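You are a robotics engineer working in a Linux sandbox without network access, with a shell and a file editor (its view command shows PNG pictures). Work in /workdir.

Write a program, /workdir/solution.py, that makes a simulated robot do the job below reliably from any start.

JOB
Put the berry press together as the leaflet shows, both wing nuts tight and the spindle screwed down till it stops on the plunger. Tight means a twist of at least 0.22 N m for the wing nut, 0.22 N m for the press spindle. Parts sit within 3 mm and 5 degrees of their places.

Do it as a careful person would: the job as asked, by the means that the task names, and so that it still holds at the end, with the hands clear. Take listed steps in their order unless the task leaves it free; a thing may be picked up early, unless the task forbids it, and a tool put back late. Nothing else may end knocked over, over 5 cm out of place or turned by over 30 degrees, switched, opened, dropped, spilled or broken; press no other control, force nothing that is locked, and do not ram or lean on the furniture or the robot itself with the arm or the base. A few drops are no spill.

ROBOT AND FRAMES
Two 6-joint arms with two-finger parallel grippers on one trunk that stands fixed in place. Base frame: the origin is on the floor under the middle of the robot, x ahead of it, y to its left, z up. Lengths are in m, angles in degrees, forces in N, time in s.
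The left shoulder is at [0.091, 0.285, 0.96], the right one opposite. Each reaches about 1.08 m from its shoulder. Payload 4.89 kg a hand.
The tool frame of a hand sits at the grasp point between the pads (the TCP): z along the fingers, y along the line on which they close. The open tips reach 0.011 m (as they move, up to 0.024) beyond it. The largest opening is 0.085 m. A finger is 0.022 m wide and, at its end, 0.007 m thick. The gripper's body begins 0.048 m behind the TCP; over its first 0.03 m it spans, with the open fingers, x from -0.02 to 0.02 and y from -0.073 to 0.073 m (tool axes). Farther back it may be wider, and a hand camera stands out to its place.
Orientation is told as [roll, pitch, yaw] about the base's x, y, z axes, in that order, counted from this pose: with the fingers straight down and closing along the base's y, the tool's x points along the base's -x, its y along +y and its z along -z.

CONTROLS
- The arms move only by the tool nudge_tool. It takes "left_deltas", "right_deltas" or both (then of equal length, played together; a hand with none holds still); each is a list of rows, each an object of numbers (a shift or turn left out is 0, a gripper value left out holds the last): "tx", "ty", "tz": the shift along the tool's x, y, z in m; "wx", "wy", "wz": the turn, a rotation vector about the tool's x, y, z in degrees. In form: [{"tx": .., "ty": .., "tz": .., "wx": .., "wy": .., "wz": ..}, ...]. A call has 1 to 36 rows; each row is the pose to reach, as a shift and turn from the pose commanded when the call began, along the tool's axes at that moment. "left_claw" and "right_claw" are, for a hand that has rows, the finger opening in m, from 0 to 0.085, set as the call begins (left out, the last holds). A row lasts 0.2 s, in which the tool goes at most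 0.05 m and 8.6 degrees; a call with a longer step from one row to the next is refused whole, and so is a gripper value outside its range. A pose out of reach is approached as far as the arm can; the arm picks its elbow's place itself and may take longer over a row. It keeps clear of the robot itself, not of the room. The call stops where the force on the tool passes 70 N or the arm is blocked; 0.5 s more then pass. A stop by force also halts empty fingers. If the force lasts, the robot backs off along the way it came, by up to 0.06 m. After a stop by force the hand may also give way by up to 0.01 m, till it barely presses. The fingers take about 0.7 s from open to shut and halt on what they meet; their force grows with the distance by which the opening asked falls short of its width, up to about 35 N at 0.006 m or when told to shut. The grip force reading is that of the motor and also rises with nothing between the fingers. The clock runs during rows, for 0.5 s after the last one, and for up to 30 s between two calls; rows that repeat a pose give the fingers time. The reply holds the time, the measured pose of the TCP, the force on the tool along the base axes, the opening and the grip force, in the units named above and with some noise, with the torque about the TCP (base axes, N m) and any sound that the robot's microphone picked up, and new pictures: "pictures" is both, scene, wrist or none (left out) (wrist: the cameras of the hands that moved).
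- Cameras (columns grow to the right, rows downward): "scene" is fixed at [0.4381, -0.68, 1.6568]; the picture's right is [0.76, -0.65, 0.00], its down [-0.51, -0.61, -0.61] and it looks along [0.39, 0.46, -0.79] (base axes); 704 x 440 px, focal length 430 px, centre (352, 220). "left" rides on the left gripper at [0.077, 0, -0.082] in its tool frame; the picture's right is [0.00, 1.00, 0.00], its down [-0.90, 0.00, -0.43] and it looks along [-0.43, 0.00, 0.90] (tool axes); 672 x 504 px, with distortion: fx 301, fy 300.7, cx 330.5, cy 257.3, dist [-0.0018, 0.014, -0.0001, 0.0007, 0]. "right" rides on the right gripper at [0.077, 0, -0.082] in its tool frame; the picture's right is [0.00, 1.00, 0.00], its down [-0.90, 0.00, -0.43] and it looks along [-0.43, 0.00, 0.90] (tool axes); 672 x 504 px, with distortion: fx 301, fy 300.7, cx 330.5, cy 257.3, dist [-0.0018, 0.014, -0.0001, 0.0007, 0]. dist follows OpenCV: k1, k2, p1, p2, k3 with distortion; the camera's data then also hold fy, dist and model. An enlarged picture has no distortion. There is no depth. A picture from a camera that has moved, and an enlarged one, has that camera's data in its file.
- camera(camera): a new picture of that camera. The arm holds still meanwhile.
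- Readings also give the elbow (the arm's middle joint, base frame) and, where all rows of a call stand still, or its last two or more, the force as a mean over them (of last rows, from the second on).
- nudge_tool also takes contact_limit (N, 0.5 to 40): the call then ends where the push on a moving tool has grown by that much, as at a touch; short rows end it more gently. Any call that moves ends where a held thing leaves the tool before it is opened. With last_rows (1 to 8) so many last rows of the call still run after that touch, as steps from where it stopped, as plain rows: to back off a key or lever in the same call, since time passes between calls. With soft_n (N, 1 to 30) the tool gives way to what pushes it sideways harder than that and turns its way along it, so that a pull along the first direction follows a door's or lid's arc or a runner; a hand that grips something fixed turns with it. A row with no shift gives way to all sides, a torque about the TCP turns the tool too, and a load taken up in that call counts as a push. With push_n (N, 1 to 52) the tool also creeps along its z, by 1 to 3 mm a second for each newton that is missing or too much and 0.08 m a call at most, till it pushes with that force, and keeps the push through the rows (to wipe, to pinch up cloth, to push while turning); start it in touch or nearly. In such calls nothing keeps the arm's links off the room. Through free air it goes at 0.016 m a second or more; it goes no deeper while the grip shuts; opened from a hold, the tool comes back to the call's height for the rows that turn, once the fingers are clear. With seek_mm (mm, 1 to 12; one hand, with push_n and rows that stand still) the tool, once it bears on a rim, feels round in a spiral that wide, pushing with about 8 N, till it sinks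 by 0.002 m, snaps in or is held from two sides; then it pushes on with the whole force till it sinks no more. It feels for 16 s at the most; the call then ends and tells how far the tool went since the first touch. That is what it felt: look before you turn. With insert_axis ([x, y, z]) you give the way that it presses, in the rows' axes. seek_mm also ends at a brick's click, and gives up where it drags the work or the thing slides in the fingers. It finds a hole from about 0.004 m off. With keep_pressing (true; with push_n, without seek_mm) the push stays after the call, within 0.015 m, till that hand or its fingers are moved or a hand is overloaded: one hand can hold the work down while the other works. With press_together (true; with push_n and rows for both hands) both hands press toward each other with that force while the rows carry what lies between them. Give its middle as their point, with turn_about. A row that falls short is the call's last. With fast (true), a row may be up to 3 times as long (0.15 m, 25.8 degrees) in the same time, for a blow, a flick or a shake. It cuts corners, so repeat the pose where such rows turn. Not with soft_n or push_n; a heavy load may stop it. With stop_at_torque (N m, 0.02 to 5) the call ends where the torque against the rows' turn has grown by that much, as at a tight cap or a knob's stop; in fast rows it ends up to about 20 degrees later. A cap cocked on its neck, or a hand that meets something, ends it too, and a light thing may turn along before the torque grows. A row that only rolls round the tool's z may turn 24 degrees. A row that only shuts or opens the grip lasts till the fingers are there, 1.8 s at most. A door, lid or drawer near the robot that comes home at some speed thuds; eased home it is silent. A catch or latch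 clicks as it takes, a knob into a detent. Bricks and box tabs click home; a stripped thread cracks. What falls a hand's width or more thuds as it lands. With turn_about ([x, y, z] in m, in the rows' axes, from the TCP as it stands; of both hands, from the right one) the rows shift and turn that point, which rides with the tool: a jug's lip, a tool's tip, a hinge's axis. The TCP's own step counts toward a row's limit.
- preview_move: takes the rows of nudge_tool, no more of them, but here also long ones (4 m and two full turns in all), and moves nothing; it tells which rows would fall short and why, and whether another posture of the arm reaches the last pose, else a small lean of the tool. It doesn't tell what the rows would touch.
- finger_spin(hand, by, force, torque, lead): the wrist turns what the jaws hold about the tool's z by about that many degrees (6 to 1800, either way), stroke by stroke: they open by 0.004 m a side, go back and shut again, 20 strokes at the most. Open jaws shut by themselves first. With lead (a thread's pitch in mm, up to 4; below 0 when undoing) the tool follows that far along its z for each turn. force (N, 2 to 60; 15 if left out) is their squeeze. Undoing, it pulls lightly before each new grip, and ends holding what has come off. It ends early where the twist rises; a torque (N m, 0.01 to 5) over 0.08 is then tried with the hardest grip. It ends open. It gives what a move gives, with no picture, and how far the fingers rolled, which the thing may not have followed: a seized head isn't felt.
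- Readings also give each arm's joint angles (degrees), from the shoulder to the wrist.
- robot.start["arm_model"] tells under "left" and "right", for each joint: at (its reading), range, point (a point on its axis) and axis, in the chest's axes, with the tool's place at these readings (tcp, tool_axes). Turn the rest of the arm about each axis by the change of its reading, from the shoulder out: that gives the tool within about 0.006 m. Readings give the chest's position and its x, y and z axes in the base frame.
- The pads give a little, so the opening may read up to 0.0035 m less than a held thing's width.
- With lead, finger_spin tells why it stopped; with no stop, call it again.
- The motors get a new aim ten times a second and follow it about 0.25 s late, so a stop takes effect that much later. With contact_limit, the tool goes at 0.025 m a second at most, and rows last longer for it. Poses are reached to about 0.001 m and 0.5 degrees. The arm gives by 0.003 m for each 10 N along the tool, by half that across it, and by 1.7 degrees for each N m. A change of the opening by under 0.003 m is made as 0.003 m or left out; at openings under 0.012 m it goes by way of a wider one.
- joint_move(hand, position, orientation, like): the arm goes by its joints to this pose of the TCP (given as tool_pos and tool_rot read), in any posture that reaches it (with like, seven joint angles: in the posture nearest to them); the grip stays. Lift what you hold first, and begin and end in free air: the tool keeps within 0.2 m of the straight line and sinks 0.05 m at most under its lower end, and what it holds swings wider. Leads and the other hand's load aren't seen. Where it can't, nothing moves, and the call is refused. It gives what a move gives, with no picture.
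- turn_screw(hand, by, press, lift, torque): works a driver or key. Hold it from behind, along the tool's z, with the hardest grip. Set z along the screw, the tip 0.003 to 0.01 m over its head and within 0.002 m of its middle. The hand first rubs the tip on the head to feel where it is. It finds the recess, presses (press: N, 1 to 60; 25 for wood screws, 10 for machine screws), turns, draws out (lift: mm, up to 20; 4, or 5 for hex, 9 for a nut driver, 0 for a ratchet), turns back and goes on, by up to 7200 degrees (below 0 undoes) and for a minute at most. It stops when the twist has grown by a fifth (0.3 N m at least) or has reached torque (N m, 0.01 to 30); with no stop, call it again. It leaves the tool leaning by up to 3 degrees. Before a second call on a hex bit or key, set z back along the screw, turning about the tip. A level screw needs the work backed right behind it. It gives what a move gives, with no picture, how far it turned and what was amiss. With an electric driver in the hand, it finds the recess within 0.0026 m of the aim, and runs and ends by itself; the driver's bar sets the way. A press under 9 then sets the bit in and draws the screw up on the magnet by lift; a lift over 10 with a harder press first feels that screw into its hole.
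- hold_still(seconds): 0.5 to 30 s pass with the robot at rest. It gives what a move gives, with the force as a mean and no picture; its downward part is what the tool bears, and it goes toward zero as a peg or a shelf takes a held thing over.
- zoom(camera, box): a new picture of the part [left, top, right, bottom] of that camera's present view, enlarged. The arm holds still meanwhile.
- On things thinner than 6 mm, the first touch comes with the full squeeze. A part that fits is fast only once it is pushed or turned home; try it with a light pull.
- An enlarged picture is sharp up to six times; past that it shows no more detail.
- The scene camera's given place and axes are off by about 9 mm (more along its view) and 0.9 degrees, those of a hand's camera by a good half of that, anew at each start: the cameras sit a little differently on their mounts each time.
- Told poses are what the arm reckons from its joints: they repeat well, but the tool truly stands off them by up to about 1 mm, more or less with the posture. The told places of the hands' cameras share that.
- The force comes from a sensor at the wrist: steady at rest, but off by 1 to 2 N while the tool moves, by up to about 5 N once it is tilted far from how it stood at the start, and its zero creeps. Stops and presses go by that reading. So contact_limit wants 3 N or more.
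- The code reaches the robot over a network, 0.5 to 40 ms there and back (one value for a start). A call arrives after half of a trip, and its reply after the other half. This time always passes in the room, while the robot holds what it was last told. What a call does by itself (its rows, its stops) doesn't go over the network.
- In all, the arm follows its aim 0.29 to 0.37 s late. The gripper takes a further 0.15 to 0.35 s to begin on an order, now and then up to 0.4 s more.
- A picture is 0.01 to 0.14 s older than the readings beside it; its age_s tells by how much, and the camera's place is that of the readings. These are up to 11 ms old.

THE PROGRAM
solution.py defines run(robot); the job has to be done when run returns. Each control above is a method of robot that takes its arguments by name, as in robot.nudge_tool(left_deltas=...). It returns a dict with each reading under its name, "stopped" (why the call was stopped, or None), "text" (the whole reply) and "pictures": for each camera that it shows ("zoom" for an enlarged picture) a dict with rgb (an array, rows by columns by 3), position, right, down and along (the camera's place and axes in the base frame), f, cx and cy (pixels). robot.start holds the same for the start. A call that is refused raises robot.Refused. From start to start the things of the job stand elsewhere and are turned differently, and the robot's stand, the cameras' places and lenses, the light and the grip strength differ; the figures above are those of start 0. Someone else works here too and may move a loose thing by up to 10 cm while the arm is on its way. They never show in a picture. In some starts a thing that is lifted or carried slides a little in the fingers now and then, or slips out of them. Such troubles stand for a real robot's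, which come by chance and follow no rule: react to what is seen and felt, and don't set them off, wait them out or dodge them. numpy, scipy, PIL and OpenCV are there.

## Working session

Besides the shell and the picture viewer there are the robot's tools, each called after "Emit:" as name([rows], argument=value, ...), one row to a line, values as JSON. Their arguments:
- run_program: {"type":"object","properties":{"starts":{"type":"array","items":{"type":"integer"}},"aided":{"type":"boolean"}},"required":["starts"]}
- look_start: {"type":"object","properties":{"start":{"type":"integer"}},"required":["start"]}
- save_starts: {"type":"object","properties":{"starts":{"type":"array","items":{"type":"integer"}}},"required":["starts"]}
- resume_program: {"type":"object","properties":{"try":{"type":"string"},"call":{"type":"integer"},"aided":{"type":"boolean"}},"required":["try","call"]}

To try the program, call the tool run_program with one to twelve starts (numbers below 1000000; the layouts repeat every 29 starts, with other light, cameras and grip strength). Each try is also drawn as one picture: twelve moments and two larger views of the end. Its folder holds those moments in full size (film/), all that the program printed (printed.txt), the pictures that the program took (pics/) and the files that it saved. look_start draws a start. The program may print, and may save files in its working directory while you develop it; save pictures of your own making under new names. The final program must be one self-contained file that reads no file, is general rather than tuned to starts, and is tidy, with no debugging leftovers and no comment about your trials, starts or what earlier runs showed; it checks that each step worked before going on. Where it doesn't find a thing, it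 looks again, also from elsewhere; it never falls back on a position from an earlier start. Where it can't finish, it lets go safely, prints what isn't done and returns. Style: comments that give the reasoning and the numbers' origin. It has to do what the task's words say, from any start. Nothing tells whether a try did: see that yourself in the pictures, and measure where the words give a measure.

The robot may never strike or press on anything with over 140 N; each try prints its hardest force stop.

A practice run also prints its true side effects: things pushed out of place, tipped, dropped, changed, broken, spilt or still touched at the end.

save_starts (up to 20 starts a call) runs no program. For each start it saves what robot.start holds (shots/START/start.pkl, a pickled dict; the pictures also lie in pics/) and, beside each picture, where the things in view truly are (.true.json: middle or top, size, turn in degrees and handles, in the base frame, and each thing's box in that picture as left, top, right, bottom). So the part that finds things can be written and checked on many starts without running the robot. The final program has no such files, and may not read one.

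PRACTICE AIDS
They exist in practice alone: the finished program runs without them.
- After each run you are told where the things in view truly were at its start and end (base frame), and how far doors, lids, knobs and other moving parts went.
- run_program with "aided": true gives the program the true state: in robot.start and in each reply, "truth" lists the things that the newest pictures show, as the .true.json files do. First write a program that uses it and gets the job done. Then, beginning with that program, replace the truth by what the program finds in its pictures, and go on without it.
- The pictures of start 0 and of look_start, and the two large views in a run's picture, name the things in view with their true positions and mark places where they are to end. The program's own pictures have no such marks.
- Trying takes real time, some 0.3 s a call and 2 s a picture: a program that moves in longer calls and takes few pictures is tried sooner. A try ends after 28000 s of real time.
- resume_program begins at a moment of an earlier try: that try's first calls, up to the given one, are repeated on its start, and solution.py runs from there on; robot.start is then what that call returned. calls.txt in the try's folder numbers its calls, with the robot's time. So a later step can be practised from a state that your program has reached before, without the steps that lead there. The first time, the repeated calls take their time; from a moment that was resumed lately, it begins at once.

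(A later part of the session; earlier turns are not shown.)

```bash
cd /workdir; ls; ls src dev runs; wc -l src/*.py; cat src/p0_dev.py src/p1_geo.py src/p2_parts.py
```

```text
dev
pics
runs
shots
solution.py
src
start0
v
dev:
base.py
build.py
ef.py
g1.py
g2.py
g3.py
g4.py
g5.py
lay.py
m.py
s1.py
s2.py
sfm.py
sheet.py
sim.py
sv.py
t.py
t1.py
t2.py
t3.py
t4.py
t5.py
x1.py
x2.py

runs:
002_start1
004_start0
005_start0
006_start4
007_start4
008_start11
009_start0
009_start12
009_start13
009_start19
009_start23
009_start24
009_start26
009_start6
010_start22
011_start22
012_start22

src:
p0_dev.py
p1_geo.py
p2_parts.py
p3_view.py
p4_map.py
p5_arm.py
p6_bench.py
p7_hand.py
p8_job.py
   14 src/p0_dev.py
  169 src/p1_geo.py
   67 src/p2_parts.py
  188 src/p3_view.py
   99 src/p4_map.py
  170 src/p5_arm.py
  154 src/p6_bench.py
  173 src/p7_hand.py
  159 src/p8_job.py
 1193 total
import pickle, time  #dev
T0 = time.time(); NPIC = [0]  #dev
def log(*a):  #dev
    np.set_printoptions(precision=2, suppress=True, linewidth=200)  #dev
    with open('log.txt', 'a') as f: print(*a, file=f)  #dev
def show(T): return np.r_[T[:3, 3] * 1000, rotvec(T)].round(1)  #dev
def log_arm(arm, T, claw, options):  #dev
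    r = arm.reply  #dev
    log('  ', arm.side[0], 't%.0f' % r['t'], (arm.pose[:3, 3] * 1000).round(1), 'err', ((arm.pose - T)[:3, 3] * 1000).round(1), rotvec(arm.pose @ inv(T)).round(1), 'F', arm.force.round(1), 'Tz %.3f' % arm.torque[2], 'w %.1f' % (arm.width * 1000), '' if claw is None else 'c%.0f' % (claw * 1000), options or '', r['stopped'] or '', r.get('sound', ''))  #dev
def keep(arm, picture, view):  #dev
    NPIC[0] += 1; view.n = NPIC[0]  #dev
    p = {k: v for k, v in picture.items() if k != 'rgb'}  #dev
    p.update(jpg=cv2.imencode('.jpg', picture['rgb'][:, :, ::-1], [1, 97, cv2.IMWRITE_JPEG_SAMPLING_FACTOR, cv2.IMWRITE_JPEG_SAMPLING_FACTOR_444])[1], tool=arm.pose, width=arm.width, mount=arm.mount, wood=arm.wood, side=arm.side)  #dev
    with open('views.pkl', 'ab') as f: pickle.dump(p, f)  #dev
"""Assembles the berry press in the leaflet's order: staves, top hoop, plunger, crossbar, wing nuts, spindle.

All parts are found with the hand cameras: first by colour, then by fitting a solid model of the part to its
edges. The right hand builds; the left hand brings it what lies beyond its reach. Units are m, N and degrees.
"""
from functools import lru_cache
from itertools import islice, product

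import cv2
import numpy as np
from scipy.optimize import least_squares
from scipy.spatial.transform import Rotation

MM = 0.001
X, Y, UP = np.eye(3)


class Trouble(Exception):
    """A step has failed and could not be put right."""


class Slipped(Trouble):
    """The part has left the fingers."""


# ------------------------------------------------------------------------------------------------ poses and solids

def unit(v):
    return v / (np.linalg.norm(v, axis=-1, keepdims=True) + 1e-12)


def wrap(angle, period=360.0):
    return (angle + period / 2) % period - period / 2


def pose(at=(0, 0, 0), turn=(0, 0, 0)):
    """A 4 x 4 pose from a place and a rotation vector or matrix."""
    T = np.eye(4)
    T[:3, :3] = turn if np.ndim(turn) == 2 else Rotation.from_rotvec(turn, degrees=True).as_matrix()
    T[:3, 3] = at
    return T


def spin(angle):
    return pose(turn=angle * UP)


def shifted(T, by):
    return pose(T[:3, 3] + by, T[:3, :3])


def inv(T):
    return pose(-T[:3, :3].T @ T[:3, 3], T[:3, :3].T)


def carry(T, points):
    return np.asarray(points) @ T[:3, :3].T + T[:3, 3]


def rotvec(T):
    return Rotation.from_matrix(T[:3, :3]).as_rotvec(degrees=True)


def bearing(v):
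    return np.degrees(np.arctan2(v[1], v[0]))


def toward(angle):
    return np.array([np.cos(np.radians(angle)), np.sin(np.radians(angle)), 0.0])


def angle_between(a, b):
    return np.degrees(np.arccos(np.clip(unit(a) @ unit(b), -1, 1)))


def flat_distance(a, b):
    return np.linalg.norm(np.asarray(a)[..., :2] - np.asarray(b)[..., :2], axis=-1)


DOWN = pose(turn=180 * Y)                                   # the tool at roll, pitch and yaw 0
ALONG_X = pose(turn=np.array([Y, UP, X]).T)                 # lays a prism along x; its outline is then (y, z)
ALONG_Y = pose(turn=np.array([X, UP, -Y]).T)                # lays a prism along y; its outline is then (x, z)


class Solid:
    """A convex prism, given in mm. It yields the edges that a camera sees, hides what is behind it and is an obstacle.

    With `taper` its top is smaller than its foot by these factors. A bore only lends its two rims to the picture.
    """

    def __init__(self, outline, low, high, place=np.eye(4), bore=False, taper=1.0):
        flat = np.array(outline, float) * MM
        sides = np.roll(flat, -1, 0) - flat
        if sides[0, 0] * sides[1, 1] < sides[0, 1] * sides[1, 0]:
            flat = flat[::-1]
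        n = len(flat)
        foot, top = np.c_[flat, np.full(n, low * MM)], np.c_[flat * taper, np.full(n, high * MM)]
        normals = np.vstack([unit(np.cross(np.roll(foot, -1, 0) - foot, top - foot) / MM ** 2), -UP, UP])
        edges = []                                          # rows: point, direction, the two faces, is it a crease
        for i in range(n):
            j = (i + 1) % n
            lines = [(foot[i], foot[j], n, 1), (top[i], top[j], n + 1, 1)]
            for a, b, other, crease in lines + ([] if bore else [(foot[j], top[j], j, n < 12)]):
                count = int(np.clip(np.linalg.norm(b - a) / (1.5 * MM), 1, 14 + np.linalg.norm(b - a) / (12 * MM)))
                edges += [np.r_[a + (b - a) * (k + .5) / count, unit(b - a), i, other, crease] for k in range(count)]
        edges = np.array(edges)
        self.bore = bore
        self.corners = carry(place, np.vstack([foot, top]))
        self.normals = normals @ place[:3, :3].T
        self.offsets = (self.corners @ self.normals.T).max(0)
        self.points, self.tangents = carry(place, edges[:, :3]), edges[:, 3:6] @ place[:3, :3].T
        self.faces, self.crease = edges[:, 6:8].astype(int), edges[:, 8] > 0
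        self.low, self.high = self.corners.min(0), self.corners.max(0)

    def edges(self, eye):
        """Points and directions of the creases and the outline that face the eye."""
        front = (self.normals @ eye - self.offsets > 0)[self.faces]
        keep = front[:, 1] if self.bore else np.where(self.crease, front.any(1), front[:, 0] != front[:, 1])
        return self.points[keep], self.tangents[keep]

    def hides(self, points, eye, grow):
        """Whether the line from each point to the eye passes through the solid, grown by `grow`."""
        start = points @ self.normals.T - self.offsets - grow
        end = self.normals @ eye - self.offsets - grow
        cut = start / np.where(abs(start - end) < 1e-12, 1e-12, start - end)
        enter = np.where(start > 0, np.where(end > 0, 2.0, cut), 0.0).max(1)
        leave = np.where((start <= 0) & (end > 0), cut, 1.0).min(1)
        return enter < leave

    def gap(self, points):
        return (points @ self.normals.T - self.offsets).max(1)


def block(x, y, z, **more):
    """A box; a single number is a full size about zero, a pair a range."""
    (x0, x1), (y0, y1), (z0, z1) = (r if np.ndim(r) else (-r / 2, r / 2) for r in (x, y, z))
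    return Solid([(x0, y0), (x1, y0), (x1, y1), (x0, y1)], z0, z1, **more)


def rod(radius, low, high, x=0.0, **more):
    count = 24 if radius < 10 else 48 if radius < 50 else 72
    a = np.arange(count) * 2 * np.pi / count
    return Solid(np.c_[x + radius * np.cos(a), radius * np.sin(a)], low, high, **more)


def hidden(points, eye, things, grow):
    """Which points lie behind any of the things, given as pairs of solids and pose."""
    out = np.zeros(len(points), bool)
    for solids, T in things:
        local, local_eye = carry(inv(T), points), carry(inv(T), eye)
        for solid in solids:
            if not solid.bore:
                out |= solid.hides(local, local_eye, grow)
    return out


def least_gap(points, radii, things):
    """The smallest gap between some balls and the things; gaps over 30 mm all count the same."""
    least = 30 * MM
    for solids, T in things:
        local = carry(inv(T), points)
        low, high = local + (radii + least)[:, None], local - (radii + least)[:, None]
        for solid in solids:
            near = ((low > solid.low) & (high < solid.high)).all(1)
            if near.any() and not solid.bore:
                least = min(least, (solid.gap(local[near]) - radii[near]).min())
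    return least


# ------------------------------------------------------------------------------------------------ the parts
# Sizes in mm, triangulated from hand camera pictures. A part's frame lies in the middle of its underside.

POST_X = 97                         # the posts, and the crossbar's holes, from the middle
RING_TOP, PAN_FLOOR, SHOULDER, POST_TOP = 62, 40, 180, 212          # heights over the table
SOCKET_RADIUS = 56.6
RACK_FLOOR, RACK_TOP, SLOT_PITCH = 8, 26, 38
STAVE_LENGTH, HOOP_HEIGHT, PLUNGER_HEIGHT, SPINDLE_LENGTH = 100, 15, 116, 96
BAR_HEIGHT, BOSS_TOP = 14, 26
NUT_RADIUS, NUT_SPAN, WING_TIP = 9, 44, 16.8

WING = [(8, 2.5), (17.9, 7.8), (22, 16.8), (19.3, 23.5), (12, 22.6), (7.7, 13.5)]
POSTS = [rod(r, low, high, x=side * POST_X) for side in (1, -1)
         for r, low, high in ((8, PAN_FLOOR, SHOULDER), (4, SHOULDER, POST_TOP))]
PAN = [rod(118, 0, 57), rod(70, 57, RING_TOP), block(20, (-148, -110), (10, 50))] + POSTS
RACK = [block(5 * SLOT_PITCH + 39, 40, (0, RACK_TOP)), block(5 * SLOT_PITCH + 68, 50, (0, RACK_FLOOR))]
HOOP = [rod(69, 0, HOOP_HEIGHT), rod(46, 0, HOOP_HEIGHT, bore=True)]
PLUNGER = [rod(43.6, 0, 15.5), rod(18.8, 15.5, PLUNGER_HEIGHT - 5), rod(19.9, PLUNGER_HEIGHT - 5, PLUNGER_HEIGHT)]
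BAR = [block(228, 30, (0, BAR_HEIGHT)), rod(14, BAR_HEIGHT, BOSS_TOP)] + \
      [rod(5, 0, BAR_HEIGHT, x=side * POST_X, bore=True) for side in (1, -1)]
NUT = [rod(NUT_RADIUS, 0, 12.6), rod(4.3, 0, 12.6, bore=True)] + \
      [Solid(np.array(WING) * [side, 1], -2.5, 2.5, place=ALONG_Y) for side in (1, -1)]
HANDLE = pose([0, 0, (SPINDLE_LENGTH - 9) * MM]) @ ALONG_X
SPINDLE = [rod(7, 0, SPINDLE_LENGTH - 22.5), rod(11, SPINDLE_LENGTH - 22.5, SPINDLE_LENGTH),
           rod(4, -22, 22, place=HANDLE), rod(7.5, 22, 46, place=HANDLE), rod(7.5, -46, -22, place=HANDLE)]
SPINDLE_FOOT = 9                    # the spindle's tip over the table as it stands in its block
SPINDLE_BLOCK = [block(52, 52, (0, 45))]


def stave(place=np.eye(4)):
    return [block(12, 22, (0, STAVE_LENGTH - 3), place=place),
            block(12, 22, (STAVE_LENGTH - 3, STAVE_LENGTH), place=place, taper=(8 / 12, 18 / 22))]


def slot(k):
    return pose([(k - 2.5) * SLOT_PITCH * MM, 0, RACK_FLOOR * MM])


def socket(k):
    return spin(30 * k) @ pose([SOCKET_RADIUS * MM, 0, PAN_FLOOR * MM])


STAVE = stave()
FULL_RACK = RACK + [solid for k in range(6) for solid in stave(slot(k))]


def tip_reach(opening):
    """How far the fingertips reach beyond the TCP: they swing on links of 57 mm."""
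    return 24 * MM - 57 * MM * (1 - np.cos(np.arcsin(max(opening / 2 - 5 * MM, 0) / (57 * MM))))


@lru_cache(maxsize=None)
def gripper(opening_mm):
    """The hand in its tool frame: pads, pad carriers, links, palm, body, cable box and camera."""
    half, tip = opening_mm / 2, tip_reach(opening_mm * MM) / MM
    elbow = min(61 + half / 2, 74)
    solids = []
    for side in (1, -1):
        link = np.array([(half, tip - 38), (half + 14, tip - 38), (half + 27, tip - 44), (elbow, -64), (elbow, -76),
                         (6, -88)]) * [side, 1]
        solids += [block(22, sorted((side * half, side * (half + 7))), (tip - 38, tip)),
                   block(19, sorted((side * (half + 7), side * (half + 14))), (tip - 45, tip - 7)),
                   Solid(cv2.convexHull(link.astype('f4'))[:, 0], -19, 19, place=ALONG_X)]
    return solids + [block(40, 86, (-100, -48)), rod(38, -190, -98), block((-56, -30), 36, (-124, -84)),
                     block((62, 101), 32, (-121, -85))]
```

```bash
cd /workdir; cat src/p3_view.py src/p4_map.py
```

```text
# ------------------------------------------------------------------------------------------------ seeing

class View:
    """One picture of a hand camera, with the hand that shows in it."""

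    def __init__(self, picture, hand, mount, wood=None):
        self.rgb, self.hand, self.wood = picture['rgb'], hand, wood
        axes = Rotation.from_matrix(np.array([picture[k] for k in ('right', 'down', 'along')]).T).as_matrix()
        self.told = pose(picture['position'], axes)
        self.focal = np.array([picture['f'], picture.get('fy', picture['f'])])
        self.centre = np.array([picture['cx'], picture['cy']]) - 0.5    # told from the pixel's corner
        self.lens = np.array(picture.get('dist', np.zeros(5)), float)
        # In logarithms, brightness and colour cast are mere offsets.
        logs = np.log(cv2.GaussianBlur(self.rgb.astype('f4'), (0, 0), 0.9) + 6)
        self.colour = np.dstack([logs[..., 0] - logs[..., 1], logs[..., 1] - logs[..., 2], logs[..., 1]])
        self.remount(mount)

    def remount(self, mount):
        """Takes the camera's true seat (shift and turn in its own axes) into account."""
        self.pose = self.told @ pose(mount[:3], mount[3:])
        self.eye = self.pose[:3, 3]

    def pixels(self, points):
        local = (points - self.eye) @ self.pose[:3, :3]
        depth = np.maximum(local[..., 2], 1e-3)
        x, y = np.clip(local[..., 0] / depth, -3, 3), np.clip(local[..., 1] / depth, -3, 3)
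        k1, k2, p1, p2, _ = self.lens
        r2 = x * x + y * y
        gain = 1 + k1 * r2 + k2 * r2 * r2
        return np.stack([x * gain + 2 * p1 * x * y + p2 * (r2 + 2 * x * x),
                         y * gain + 2 * p2 * x * y + p1 * (r2 + 2 * y * y)], -1) * self.focal + self.centre

    def inside(self, pixels):
        return ((pixels > 4) & (pixels < np.array(self.rgb.shape[1::-1]) - 5)).all(-1)

    def pixel_size(self, point):
        return np.linalg.norm(point - self.eye) / self.focal[0]

    def across(self, points, tangents):
        """Where edges lie in the picture, and the direction across them."""
        at = self.pixels(points)
        along = unit(self.pixels(points + 1e-4 * tangents) - at)
        return at, np.stack([along[..., 1], -along[..., 0]], -1)

    def tone(self, name):
        """0 to 1 for each pixel: red paint, bare metal or oak, told by how its hue differs from the table's."""
        red, yellow = (self.colour[..., :2] - self.wood).transpose(2, 0, 1)
        ramp = lambda value, low, high: np.clip((value - low) / (high - low), 0, 1)
        if name == 'red':
            return ramp(red, 0.35, 0.55)
        if name == 'metal':
            return ramp(-yellow, 0.08, 0.18) * ramp(-red, -0.03, 0.04)
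        return ramp(red, 0.05, 0.14) * ramp(-red, -0.5, -0.38)


def sample(image, pixels):
    pixels = pixels.astype('f4')
    return cv2.remap(image, pixels[..., 0], pixels[..., 1], cv2.INTER_LINEAR, borderMode=cv2.BORDER_REPLICATE)


def visible_edges(view, solids, T, others=()):
    """The edges of a part at pose T that show in a view, in the part's frame."""
    eye = carry(inv(T), view.eye)
    points, tangents = (np.vstack(a) for a in zip(*(s.edges(eye) for s in solids)))
    keep = ~hidden(points + 0.5 * MM * unit(eye - points), eye, [(solids, np.eye(4))], -0.1 * MM)
    points, tangents = points[keep], tangents[keep]
    world = carry(T, points)
    keep = view.inside(view.pixels(world)) & ~hidden(world, view.eye, [view.hand, *others], 1 * MM)
    return points[keep], tangents[keep]


def contrast(change, signed):
    """The size of a step in colour across an edge; if `signed`, only a red that is brighter on its right counts."""
    return np.maximum(-change @ [1, 0, 1], 0) if signed else np.linalg.norm(change * [1.5, 1.5, 1], axis=-1)


def seek_edges(view, points, tangents, reach, signed):
    """Looks across each expected edge, `reach` pixels either way, for the clearest step in colour."""
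    at, normal = view.across(points, tangents)
    along = np.stack([-normal[:, 1], normal[:, 0]], -1)
    steps = np.arange(-np.ceil(reach) - 1.5, np.ceil(reach) + 1.6, 0.5)
    line = at[:, None] + steps[:, None] * normal[:, None]
    profile = sum(sample(view.colour, line + k * along[:, None]) for k in (-2, 0, 2)) / 3
    slope = contrast(profile[:, 2:] - profile[:, :-2], signed)
    steps = steps[1:-1]
    peak = (slope[:, 1:-1] >= slope[:, :-2]) & (slope[:, 1:-1] > slope[:, 2:])
    merit = np.where(peak, np.sqrt(slope[:, 1:-1]) * np.exp(-0.5 * (steps[1:-1] / reach) ** 2), 0)
    best, rows = merit.argmax(1) + 1, np.arange(len(at))
    before, top, after = (slope[rows, best + k] for k in (-1, 0, 1))
    offset = steps[best] + 0.25 * (before - after) / np.minimum(before - 2 * top + after, -1e-9)
    # The grain of the picture makes slopes of up to about 0.012 a pixel.
    return at + normal * offset[:, None], normal, (merit.max(1) > 0) & (top > 0.015)


def nudged(T, step, axes):
    """T shifted and turned about its own origin by six numbers that count along `axes`."""
    return pose(T[:3, 3] + axes @ step[:3], pose(turn=axes @ step[3:6])[:3, :3] @ T[:3, :3])


def fit_edges(views, edges_of, guess, doubt, axes=np.eye(3), reach=2 * MM, mount=None, signed=False):
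    """Fits a pose to the pictures; `doubt` is how far each of its six numbers may be off (0: it is known).

    With `mount`, the camera's seat is fitted along with it. Gives the pose, the share of the expected edges that
    were found within a pixel of their place, and the seat.
    """
    doubt = np.r_[doubt, np.zeros(6) if mount is None else [4 * MM] * 3 + [0.6] * 3]
    free = np.flatnonzero(doubt)

    def unpack(z):
        step = np.zeros(12)
        step[free] = z * doubt[free]
        if mount is not None:
            for view in views:
                view.remount(mount + step[6:])
        return nudged(guess, step, axes), step[6:]

    def misses(z):
        T, _ = unpack(z)
        return np.concatenate([((view.pixels(carry(T, points)) - found) * normal).sum(1)
                               for view, points, found, normal in matches])

    z = np.zeros(len(free))
    for share in (1, 0.6, 0.35, 0.2, 0):
        T, _ = unpack(z)
        matches, weights, widths, expected = [], [], [], 0
        for view in views:
            points, tangents = edges_of(view, T)
            if len(points) < 10:
                continue
            size = view.pixel_size(carry(T, points.mean(0)))
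            pixels = max(2.5, share * reach / size)
            found, normal, clear = seek_edges(view, carry(T, points), tangents @ T[:3, :3].T, pixels, signed)
            matches.append((view, points[clear], found[clear], normal[clear]))
            # Neighbouring points share their errors: a picture is worth some 30 readings, good to 0.15 mm each.
            weights += [30 / len(points) / max(0.15 * MM / size, 0.4) ** 2] * clear.sum()
            widths += [pixels / 3] * clear.sum()
            expected += len(points)
        if len(weights) < 20:
            return guess, 0.0, mount
        miss = misses(z)
        slopes = np.array([(misses(z + 0.01 * e) - miss) / 0.01 for e in np.eye(len(z))]).T
        step = np.zeros(len(z))
        for _ in range(5):                                  # least squares that heed far-off points less and less
            weighted = slopes.T * weights / (1 + ((miss + slopes @ step) / widths) ** 2)
            step = -np.linalg.solve(weighted @ slopes + np.eye(len(z)), weighted @ miss + z)
        z = z + step
    quality = (abs(misses(z)) < 1.3).sum() / expected
    T, step = unpack(z)
    return T, quality, None if mount is None else mount + step


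def scan_edges(views, edges_of, guesses, shifts, signed=False):
    """Tries each guess at each shift and gives the pose whose edges lie best on those of the pictures."""
    grid = np.linalg.norm(shifts[1] - shifts[0])
    scores = np.zeros((len(guesses), len(shifts)))
    for view in views:
        blur = max(0.8, 0.45 * grid / view.pixel_size(guesses[0][:3, 3]))
        soft = cv2.GaussianBlur(view.colour, (0, 0), blur)
        for i, T in enumerate(guesses):
            points, tangents = edges_of(view, T)
            if len(points) < 10:
                continue
            pick = slice(None, None, 1 + len(points) // 250)
            points = carry(T, points[pick])
            _, normal = view.across(points, tangents[pick] @ T[:3, :3].T)
            at, span = view.pixels(points + shifts[:, None]), normal * 1.3 * blur
            step = contrast(sample(soft, at + span) - sample(soft, at - span), signed)
            scores[i] += (step / (step + 0.15)).mean(1)         # a faint edge counts nearly as much as a strong one
    i, j = np.unravel_index(scores.argmax(), scores.shape)
    return shifted(guesses[i], shifts[j])


def square(span, step, a=X, b=Y):
    ticks = np.arange(-round(span / step), round(span / step) + 1) * step
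    return np.array([s * a + t * b for s in ticks for t in ticks])


def ring_edges(view, T, others=(), posts=POSTS):
    """The top edges of the pan's twelve-sided ring of sockets: the sharpest mark that the pan has."""
    lines = [((a, t * a, RING_TOP), side * Y) for a, side in ((46.15, 1), (48.3, -1), (64.95, 1), (68.1, -1))
             for t in np.linspace(-.2, .2, 5)]
    lines += [((r, side * 12.8, RING_TOP), -side * X) for r in (54, 57, 60) for side in (1, -1)]
    points, tangents = (np.vstack([carry(spin(30 * k), a) for k in range(12)]) for a in zip(*lines))
    world = carry(T, points * MM)
    keep = view.inside(view.pixels(world)) & ~hidden(world, view.eye, [view.hand, (posts, T), *others], 1 * MM)
    return points[keep] * MM, tangents[keep]


# ------------------------------------------------------------------------------------------------ finding by colour

CELL = 2 * MM
MAP_X, MAP_Y = np.arange(0.50, 1.20, CELL), np.arange(-1.0, 0.70, CELL)     # all that the two arms can reach
MAP = np.stack(np.meshgrid(MAP_X, MAP_Y, [0.0], indexing='ij'), -1)[:, :, 0]


def clear_of_hand(view):
    """1 where a picture shows the room, 0 where it shows the hand."""
    mask = np.ones(view.rgb.shape[:2], 'f4')
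    solids, T = view.hand
    for solid in solids[:7]:
        hull = cv2.convexHull(view.pixels(carry(T, solid.corners)).astype('i4'))
        cv2.fillConvexPoly(mask, hull, 0)
    return cv2.erode(mask, np.ones((15, 15)))


def wood_colour(views, table):
    """The table's hue to this camera: it is what most of the surface in reach shows."""
    hues = []
    for view in views:
        at = view.pixels(MAP[75:275:5, 125:725:5] + table * UP)
        hues.append(sample(view.colour, at)[view.inside(at) & (sample(clear_of_hand(view), at) > 0.5)][:, :2])
    hues = np.vstack(hues)
    return np.median(hues[(hues[:, 0] < 0.6) & (hues[:, 1] > 0.25)], 0)


def plan_view(views, tone, height):
    """The tone that the views agree on at one height, as a map; things at other heights smear out.

    With no tone, the map tells what was seen at all.
    """
    total, weight = np.zeros(MAP.shape[:2], 'f4'), np.full(MAP.shape[:2], 1e-3, 'f4')
    for view in views:
        at = view.pixels(MAP + height * UP)
        steep = -unit(MAP + height * UP - view.eye)[..., 2]
        share = view.inside(at) * sample(clear_of_hand(view), at) * steep ** 4
        total += share * (sample(view.tone(tone), at) if tone else 1)
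        weight += share
    return total / weight


def stencil(inner, outer, size, yaw=0.0):
    """A filter that gives the mean tone on a shape less that around it; both are tests of x and y in mm."""
    ticks = np.arange(-size // 2, size // 2 + 1) * CELL / MM
    a, b = np.meshgrid(ticks, ticks, indexing='ij')
    c, s, _ = toward(yaw)
    x, y = c * a + s * b, c * b - s * a
    on, off = inner(x, y), outer(x, y) & ~inner(x, y)
    return (on / on.sum() - off / off.sum()).astype('f4')


def disc(radius, hole=0.0):
    return lambda x, y: (np.hypot(x, y) <= radius) & (np.hypot(x, y) >= hole)


def best_match(chart, inner, outer, size, yaws=(0,), allowed=True):
    """Where a shape fits a map best: its score, and a pose at height 0."""
    best = (-1.0, np.eye(4))
    for yaw in yaws:
        scores = np.where(allowed, cv2.filter2D(chart, -1, stencil(inner, outer, size, yaw)), -1)
        cell = np.unravel_index(scores.argmax(), scores.shape)
        if scores[cell] > best[0]:
            best = (scores[cell], pose(MAP[cell], yaw * UP))
    return best


def stave_row(x, y):
    return (abs(x) < 3 * SLOT_PITCH) & (abs(x % SLOT_PITCH - SLOT_PITCH / 2) < 6) & (abs(y) < 11)


# For each part: its tone, the heights in mm at which that shows, its shape, its surround, the reach of both, the
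# turns to try, and the least score that counts.
LOOKS = {
    'pan': ('red', [55], disc(116), disc(135), 135, [0], 0.45),
    'crossbar': ('red', [BAR_HEIGHT], lambda x, y: (abs(x) < 114) & (abs(y) < 15) & (np.hypot(x, y) > 14),
                 lambda x, y: (abs(x) < 130) & (abs(y) < 30), 135, range(0, 180, 3), 0.4),
    'hoop': ('metal', [HOOP_HEIGHT], disc(69, 46), disc(80, 35), 80, [0], 0.35),
    'plunger': ('metal', [PLUNGER_HEIGHT], disc(20), disc(34), 35, [0], 0.35),
    'spindle': ('metal', [60, 75, SPINDLE_FOOT + SPINDLE_LENGTH], disc(9), disc(22), 25, [0], 0.15),
    'wing nut': ('metal', [NUT_RADIUS + 3], disc(17), disc(36), 40, [0], 0.15),
    'rack': ('oak', [70, 100], stave_row, lambda x, y: (abs(x) < 140) & (abs(y) < 24), 145, range(84, 97, 2), 0.15),
}


def spot(views, name, table, allowed=True):
    """The rough pose of a part that stands on the table, or None."""
    tone, heights, inner, outer, size, yaws, least = LOOKS[name]
    chart = np.mean([plan_view(views, tone, table + h * MM) for h in heights], 0).astype('f4')
    score, T = best_match(chart, inner, outer, size, yaws, allowed)
    spot.score = score  #dev
    return shifted(T, table * UP) if score > least else None


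def away_from(*places):
    """The map's cells outside the given circles (pose, radius in mm)."""
    return np.all([flat_distance(MAP, T[:3, 3]) > radius * MM for T, radius in places], 0)
```

```bash
cd /workdir; cat src/p5_arm.py src/p6_bench.py
```

```text
# ------------------------------------------------------------------------------------------------ the arms

ROW_KEYS = ('tx', 'ty', 'tz', 'wx', 'wy', 'wz')
ROW_SHIFT, ROW_TURN, ROW_ROLL = 35 * MM, 8.0, 20.0          # a little under what a row may do
CAMERA = pose(np.array([76.88, -0.1, -81.56]) * MM, np.array([Y, [-.902, 0, -.431], [-.431, 0, .902]]).T)
UPPER_ARM, FOREARM, WRIST_SIDE, WRIST_AHEAD, WRIST_TO_TCP = 0.425, 0.392, 0.134, 0.1, 0.242    # from arm_model
STRETCH = 0.807                     # shoulder to wrist with the elbow still bent by 18 degrees
ROLL_LIMIT = 168                    # the last joint stops at 172


def leaned(yaw, lean=0.0, heading=0.0):
    """A tool orientation: turned by yaw, then with the fingers swung by `lean` toward the bearing `heading`."""
    return pose(turn=lean * toward(heading - 90)) @ spin(yaw) @ DOWN


def skin(solids, spacing=5 * MM):
    """Points all over some solids, for clearance checks."""
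    points = []
    for solid in solids:
        ticks = [np.arange(low + MM, high, 2 * spacing) for low, high in zip(solid.low, solid.high)]
        grid = np.stack(np.meshgrid(*ticks), -1).reshape(-1, 3)
        points += [solid.corners, solid.points, grid[abs(solid.gap(grid) + spacing) < spacing]]
    points = np.vstack(points)
    return points[np.unique(np.round(points / spacing), axis=0, return_index=True)[1]]


@lru_cache(maxsize=None)
def hand_skin(opening_mm):
    return np.vstack([skin(gripper(opening_mm)[:6], 4 * MM), skin(gripper(opening_mm)[6:], 7 * MM)])


class Arm:
    """One arm: what it can reach, its motions and its camera."""

    def __init__(self, robot, side):
        self.robot, self.side = robot, side
        self.sign = 1 if side == 'right' else -1
        self.base = np.array([0.06, -0.42 * self.sign, robot.start['chest position'][2]])
        self.mount, self.wood, self.biases = np.zeros(6), None, []
        self.level = 0.0                    # added to all heights, so that both arms agree about the table's
        self.read(robot.start)

    def read(self, reply):
        value = lambda name: np.array(reply[f'{self.side}_{name}'], float)
        turn = Rotation.from_euler('xyz', value('tool_rot'), degrees=True).as_matrix()
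        self.told = pose(value('tool_pos'), turn) @ DOWN
        self.width, self.force, self.torque = float(value('width')), value('ft_force'), value('wrist_torque')
        self.stopped = reply['stopped']
        self.reply = reply  #dev

    @property
    def pose(self):
        """The tool's pose; its told place is off by up to 1 mm against the steadier one told with the pictures."""
        return shifted(self.told, (np.mean(self.biases, 0) if self.biases else 0) + self.level * UP)

    def heading(self, point):
        return bearing(point - self.base)

    def wrist(self, at, fingers):
        """The direction of the arm's plane, the wrist's outer joint, and the axis of that joint."""
        outer = at - WRIST_TO_TCP * fingers
        aside = np.degrees(np.arcsin(min(1.0, WRIST_SIDE / flat_distance(outer, self.base))))
        ahead = toward(self.heading(outer) - self.sign * aside)
        return ahead, outer, unit(np.cross(fingers, np.cross(UP, ahead)))

    def posture(self, T):
        """How far the arm is stretched at a tool pose, and the angle of its last joint."""
        ahead, outer, axis = self.wrist(T[:3, 3], T[:3, 2])
        inner = outer - WRIST_AHEAD * axis - self.base
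        roll = np.degrees(np.arctan2(np.cross(axis, T[:3, 0]) @ T[:3, 2], -axis @ T[:3, 0]))
        return np.hypot(inner @ ahead, inner[2]), roll

    def reaches(self, T):
        stretch, roll = self.posture(T)
        ahead, _, axis = self.wrist(T[:3, 3], T[:3, 2])
        # The wrist is singular when the fingers point across the arm's plane.
        return 0.3 < stretch < STRETCH and abs(roll) < ROLL_LIMIT and abs(np.cross(UP, ahead) @ T[:3, 2]) < 0.85

    def rolled(self, at, fingers, roll):
        """The tool pose with the last joint at the angle `roll`."""
        _, _, axis = self.wrist(at, fingers)
        x = -pose(turn=-roll * fingers)[:3, :3] @ axis
        return pose(at, np.array([x, np.cross(fingers, x), fingers]).T)

    def line(self, a, b, shift=ROW_SHIFT, turn=ROW_TURN):
        """Poses along the straight way from a to b, turning so that the last joint stays inside its range."""
        rolls = self.posture(a)[1], self.posture(b)[1]
        sweep = np.hypot(abs(rolls[1] - rolls[0]) + abs(self.heading(a[:3, 3]) - self.heading(b[:3, 3])),
                         angle_between(a[:3, 2], b[:3, 2]))
        count = int(max(np.linalg.norm(b[:3, 3] - a[:3, 3]) / shift, sweep / turn)) + 1
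        mix = lambda u, v, k: u + (v - u) * k / count
        while True:
            poses = [self.rolled(mix(a[:3, 3], b[:3, 3], k), unit(mix(a[:3, 2], b[:3, 2], k)), mix(*rolls, k))
                     for k in range(count + 1)]
            if max(np.linalg.norm(rotvec(inv(u) @ v)) for u, v in zip(poses, poses[1:])) <= turn:
                return poses[1:]
            count += 1 + count // 5

    def body(self, T, opening, load=None):
        """Balls (middles, radii) that cover the hand, its load, the wrist and the forearm."""
        ahead, outer, axis = self.wrist(T[:3, 3], T[:3, 2])
        inner = outer - WRIST_AHEAD * axis
        root = inner - self.sign * WRIST_SIDE * np.cross(UP, ahead)
        span = min(np.linalg.norm(root - self.base), UPPER_ARM + FOREARM - MM)
        along = (span ** 2 + UPPER_ARM ** 2 - FOREARM ** 2) / (2 * span)
        out = unit(root - self.base)
        elbow = self.base + along * out + np.sqrt(UPPER_ARM ** 2 - along ** 2) * np.cross(out, np.cross(UP, ahead))
        links = np.vstack([np.linspace(a, b, n) for a, b, n in
                           ((outer + 0.04 * T[:3, 2], outer, 2), (outer, inner, 4), (inner, root, 5), (root, elbow, 12))])
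        points = hand_skin(round(opening / MM))
        points = carry(T, points if load is None else np.vstack([points, load]))
        return np.vstack([points, links]), np.r_[np.zeros(len(points)), np.full(len(links), 55 * MM)]

    def play(self, poses, claw=None, **options):
        """One call of nudge_tool, a row for each pose."""
        back = inv(self.pose)
        steps = [back @ T for T in poses]
        call = {f'{self.side}_deltas': [dict(zip(ROW_KEYS, map(float, np.r_[S[:3, 3], rotvec(S)]))) for S in steps]}
        if claw is not None:
            call[f'{self.side}_claw'] = float(np.clip(claw, 0, 0.085))
        self.read(self.robot.nudge_tool(**call, **options))
        log_arm(self, poses[-1], claw, options)  #dev

    def follow(self, poses, claw=None, **options):
        """Plays any number of poses; tells whether it got through without a stop."""
        poses = poses + poses[-1:]                          # the repeated row lets the arm catch up
        while poses:
            # A row's turn has to stay under half a revolution from where its call began.
            far = [k for k, T in enumerate(poses[:36]) if np.linalg.norm(rotvec(inv(self.pose) @ T)) > 170]
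            count = far[0] if far else 36
            self.play(poses[:count], claw, **options)
            if self.stopped:
                return False
            poses = poses[count:]
        return True

    def move(self, T, claw=None, shift=ROW_SHIFT, **options):
        return self.follow(self.line(self.pose, T, shift), claw, **options)

    def settle(self, T):
        """Closes in on a pose in free air; the joints stick a little, so that may take a few goes."""
        for _ in range(3):
            miss = inv(self.pose) @ T
            if np.linalg.norm(miss[:3, 3]) < 0.45 * MM and np.linalg.norm(rotvec(miss)) < 0.25:
                break
            self.move(T)

    def claw(self, opening):
        """Opens or shuts the fingers and gives them 1.4 s to get there."""
        self.read(self.robot.nudge_tool(**{f'{self.side}_deltas': [{}] * 5, f'{self.side}_claw': float(opening)}))
        log_arm(self, self.pose, opening, 'claw')  #dev

    def look(self, target=None, radius=None):
        """A picture from where the hand is: the whole view, or enlarged about a ball at `target`."""
        if target is None:
            picture = self.robot.camera(camera=self.side)['pictures'][self.side]
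        else:
            x, y, depth = carry(inv(self.pose @ CAMERA @ pose(self.mount[:3], self.mount[3:])), target)
            half = np.clip(301 * radius / depth * np.sqrt(1 + (x * x + y * y) / depth ** 2), 42, 252)
            u = np.clip(330.5 + 301 * x / depth, half * 4 / 3, 672 - half * 4 / 3)
            v = np.clip(257.3 + 301 * y / depth, half, 504 - half)
            box = [int(k) for k in (u - half * 4 / 3, v - half, u + half * 4 / 3, v + half)]
            picture = self.robot.zoom(camera=self.side, box=box)['pictures']['zoom']
        self.biases = self.biases[-7:] + [picture['position'] - carry(self.told, CAMERA[:3, 3])]
        picture['position'] = picture['position'] + self.level * UP
        view = View(picture, (gripper(round(max(self.width, 0) / MM)), self.pose), self.mount, self.wood)
        keep(self, picture, view)  #dev
        return view


# ------------------------------------------------------------------------------------------------ the bench

class Bench:
    """What is known about the table and the things on it, and how the hands get about among them."""

    def __init__(self, robot):
        self.left, self.right = Arm(robot, 'left'), Arm(robot, 'right')
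        self.table, self.top = None, None       # the table's height, and the map's cells that belong to it
        self.things = {}                        # name: (solids, pose)

    def at(self, name):
        return self.things[name][1]

    def others(self, *names):
        return [thing for name, thing in self.things.items() if name not in names]

    def gap(self, arm, T, opening, load=None, ignore=()):
        return least_gap(*arm.body(T, opening, load), self.others(*ignore))

    def free(self, arm, poses, opening, need, load=None, ignore=()):
        return all(arm.reaches(T) for T in poses) and all(self.gap(arm, T, opening, load, ignore) > need for T in poses)

    def route(self, arm, start, goal, opening, load=None):
        """Rows from start to goal: straight if that is free, else over the lowest height that is."""
        def raised(T, height):
            T = shifted(T, max(height - T[2, 3], 0) * UP)
            roll = arm.posture(T)[1]
            for _ in range(40):                 # the reach shrinks with the height
                if arm.posture(T)[0] < STRETCH - 2 * MM:
                    break
                T = arm.rolled(T[:3, 3] - 5 * MM * toward(arm.heading(T[:3, 3])), T[:3, 2], roll)
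            return T

        def leg_free(a, b, need):
            poses = arm.line(a, b, 8 * MM, 6.0)
            return all(arm.posture(T)[0] < STRETCH + 5 * MM and self.gap(arm, T, opening, load) > need for T in poses)

        leave, arrive = (min(self.gap(arm, T, opening, load) - 1.5 * MM, 12 * MM) for T in (start, goal))
        near = np.linalg.norm(goal[:3, 3] - start[:3, 3]) < 30 * MM
        if leg_free(start, goal, min(leave, arrive) if near else 12 * MM):
            return arm.line(start, goal)
        for height in np.arange(min(start[2, 3], goal[2, 3]) + 30 * MM, arm.base[2] + 0.28, 25 * MM):
            a, b = raised(start, height), raised(goal, height)
            if leg_free(a, b, 18 * MM) and leg_free(start, a, leave) and leg_free(b, goal, arrive):
                # The arm lags and would cut the corners, so it rests a row at each.
                return arm.line(start, a) + [a] + arm.line(a, b) + [b] + arm.line(b, goal)
        return None

    def travel(self, arm, goal, opening=None, load=None):
        """Takes the hand to a pose; tells whether there was a free way."""
        wide = max(arm.width, 0) if opening is None else opening
        rows = self.route(arm, arm.pose, goal, wide, load)
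        if rows is None:
            log('no route', show(arm.pose), show(goal))  #dev
            return False
        if not arm.follow(rows, opening):
            raise Slipped() if load is not None else Trouble(f'the {arm.side} arm was stopped: {arm.stopped}')
        return True

    def park(self, arm):
        """Takes a hand out of the other's way, to its own side in front of the table."""
        if not self.travel(arm, shifted(DOWN, [0.42, -0.62 * arm.sign, arm.base[2] - 0.02])):
            raise Trouble(f'the {arm.side} arm found no way back')

    def survey(self, arm):
        """Two rows of overlapping pictures of the arm's half of the table, from 0.1 m over the shoulders."""
        views = []
        lanes = np.arange(-0.68, 0, 0.22) if arm is self.right else np.arange(0.44, -0.1, -0.22)
        for x, lean, ys in ((0.72, 0, lanes), (0.80, 15, lanes[::-1])):
            for y in ys:
                goal = shifted(leaned(0, lean), [x, y, arm.base[2] + 0.1])
                if self.travel(arm, goal, 0.085):
                    views.append(arm.look())
        return views

    def chart_table(self, views):
        """The table's top is the wood round the pan; floor and leaflet are the big pale areas that bound it."""
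        pale = (plan_view(views, 'metal', self.table) > 0.5).astype('u1')
        pale = cv2.morphologyEx(pale, cv2.MORPH_OPEN, np.ones((19, 19)))
        seen = plan_view(views, None, self.table) > 0.5
        wood = cv2.morphologyEx(((pale == 0) & seen).astype('u1'), cv2.MORPH_OPEN, np.ones((35, 35)))
        labels = cv2.connectedComponents(wood)[1]
        self.top = labels == labels.flat[flat_distance(MAP, self.at('pan')[:3, 3]).argmin()]
        corners = cv2.boxPoints(cv2.minAreaRect((MAP[self.top][:, :2] / MM).astype('f4')))
        self.things['table'] = ([Solid(corners, -60, 0)], pose(self.table * UP))
        # The leaflet stands 0.26 m high and leans away; a wall on its foot line is on the safe side.
        inner = self.things['table'][0][0].gap(MAP.reshape(-1, 3) - 30 * MM * UP).reshape(pale.shape) < -25 * MM
        count, labels, stats, _ = cv2.connectedComponentsWithStats(pale * inner.astype('u1'))
        for k in range(1, count):
            if stats[k, cv2.CC_STAT_AREA] * CELL ** 2 > 0.008:
                corners = cv2.boxPoints(cv2.minAreaRect((MAP[labels == k][:, :2] / MM).astype('f4')))
                self.things[f'leaflet {k}'] = ([Solid(corners, 0, 260)], pose(self.table * UP))

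    def on_table(self, margin):
        """The map's cells that lie at least `margin` inside the table's top."""
        return cv2.distanceTransform(self.top.astype('u1'), cv2.DIST_L2, 5) * CELL > margin

    def viewpoint(self, arm, target, distance, yaw, lean, heading):
        """The tool pose that shows the target 16 degrees over the picture's middle, well clear of the fingers."""
        T = leaned(yaw, lean, heading)
        sight = (T @ CAMERA @ pose(turn=16 * X))[:3, 2]
        return shifted(T, target - distance * sight - carry(T, CAMERA[:3, 3]))

    def viewpoints(self, arm, target, distance):
        """Poses to look at a target from, the steepest first; each from another side than the one before."""
        heading = arm.heading(target)
        for lean in (0, 12, 24, 36, 48):
            for roll in (0, 70, -70, 140, -140):
                for farther in (0, 0.05, 0.1):
                    T = self.viewpoint(arm, target, distance + farther, heading + roll, lean, heading)
                    if self.free(arm, [T], 0.085, 20 * MM):
                        yield T
                        break

    def calibrate(self, arm, edges_of, guess, height, radius, yaws, signed):
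        """Finds how the camera sits on the hand, from pictures of one thing from several sides; gives its pose."""
        target = guess[:3, 3] + height * UP
        heading, views, singles = arm.heading(target), [], []
        for roll, lean, aside in ((-150, 0, 0), (-75, 25, -70), (0, 0, 0), (0, 35, 0), (75, 25, 70), (150, 0, 0)):
            for more, farther in product((0, 10, 20, 30), (0, 0.05)):
                swing = lean * toward(heading + aside) + more * toward(heading)
                T = self.viewpoint(arm, target, 0.26 + farther, heading + roll, np.linalg.norm(swing), bearing(swing))
                if self.free(arm, [T], 0.085, 20 * MM) and self.travel(arm, T, 0.085):
                    view = arm.look(target, radius + 15 * MM)
                    rough = scan_edges([view], edges_of, [guess @ spin(a) for a in yaws], square(16 * MM, 1.5 * MM), signed)
                    T, quality, _ = fit_edges([view], edges_of, rough, [3 * MM] * 3 + [1, 1, 2], signed=signed)
                    log('cal', view.n, show(T), round(quality, 2))  #dev
                    if quality > 0.4:
                        views.append(view)
                        singles.append(T)
                        guess, yaws = pose(guess[:3, 3], spin(bearing(T[:3, 0]))[:3, :3]), (0,)
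                    break
        if len(views) < 4:
            raise Trouble(f'the {arm.side} camera could not be calibrated')
        # First make the single fits agree, then fit all edges together.
        marks = [edges_of(view, T)[0][::5] for view, T in zip(views, singles)]
        shown = [view.pixels(carry(T, points)) for view, T, points in zip(views, singles, marks)]
        scale = np.array([5 * MM] * 3 + [0.01, 0.01, 2] + [4 * MM] * 3 + [0.6] * 3)

        def misses(z):
            T = nudged(guess, z * scale, np.eye(3))
            for view in views:
                view.remount((z * scale)[6:])
            return np.concatenate([(v.pixels(carry(T, p)) - s).ravel() for v, p, s in zip(views, marks, shown)] + [z])

        step = least_squares(misses, np.zeros(12), loss='soft_l1').x * scale
        T, quality, arm.mount = fit_edges(views, edges_of, nudged(guess, step * [1, 1, 1, 0, 0, 1, 0, 0, 0, 0, 0, 0], np.eye(3)),
                                          [3 * MM] * 3 + [0, 0, 1], reach=1 * MM, mount=step[6:], signed=signed)
        log('calibrated', arm.side, show(T), round(quality, 2), arm.mount * [1e3, 1e3, 1e3, 1, 1, 1])  #dev
        if quality < 0.4:
            raise Trouble(f'the {arm.side} camera could not be calibrated')
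        return T, views
```

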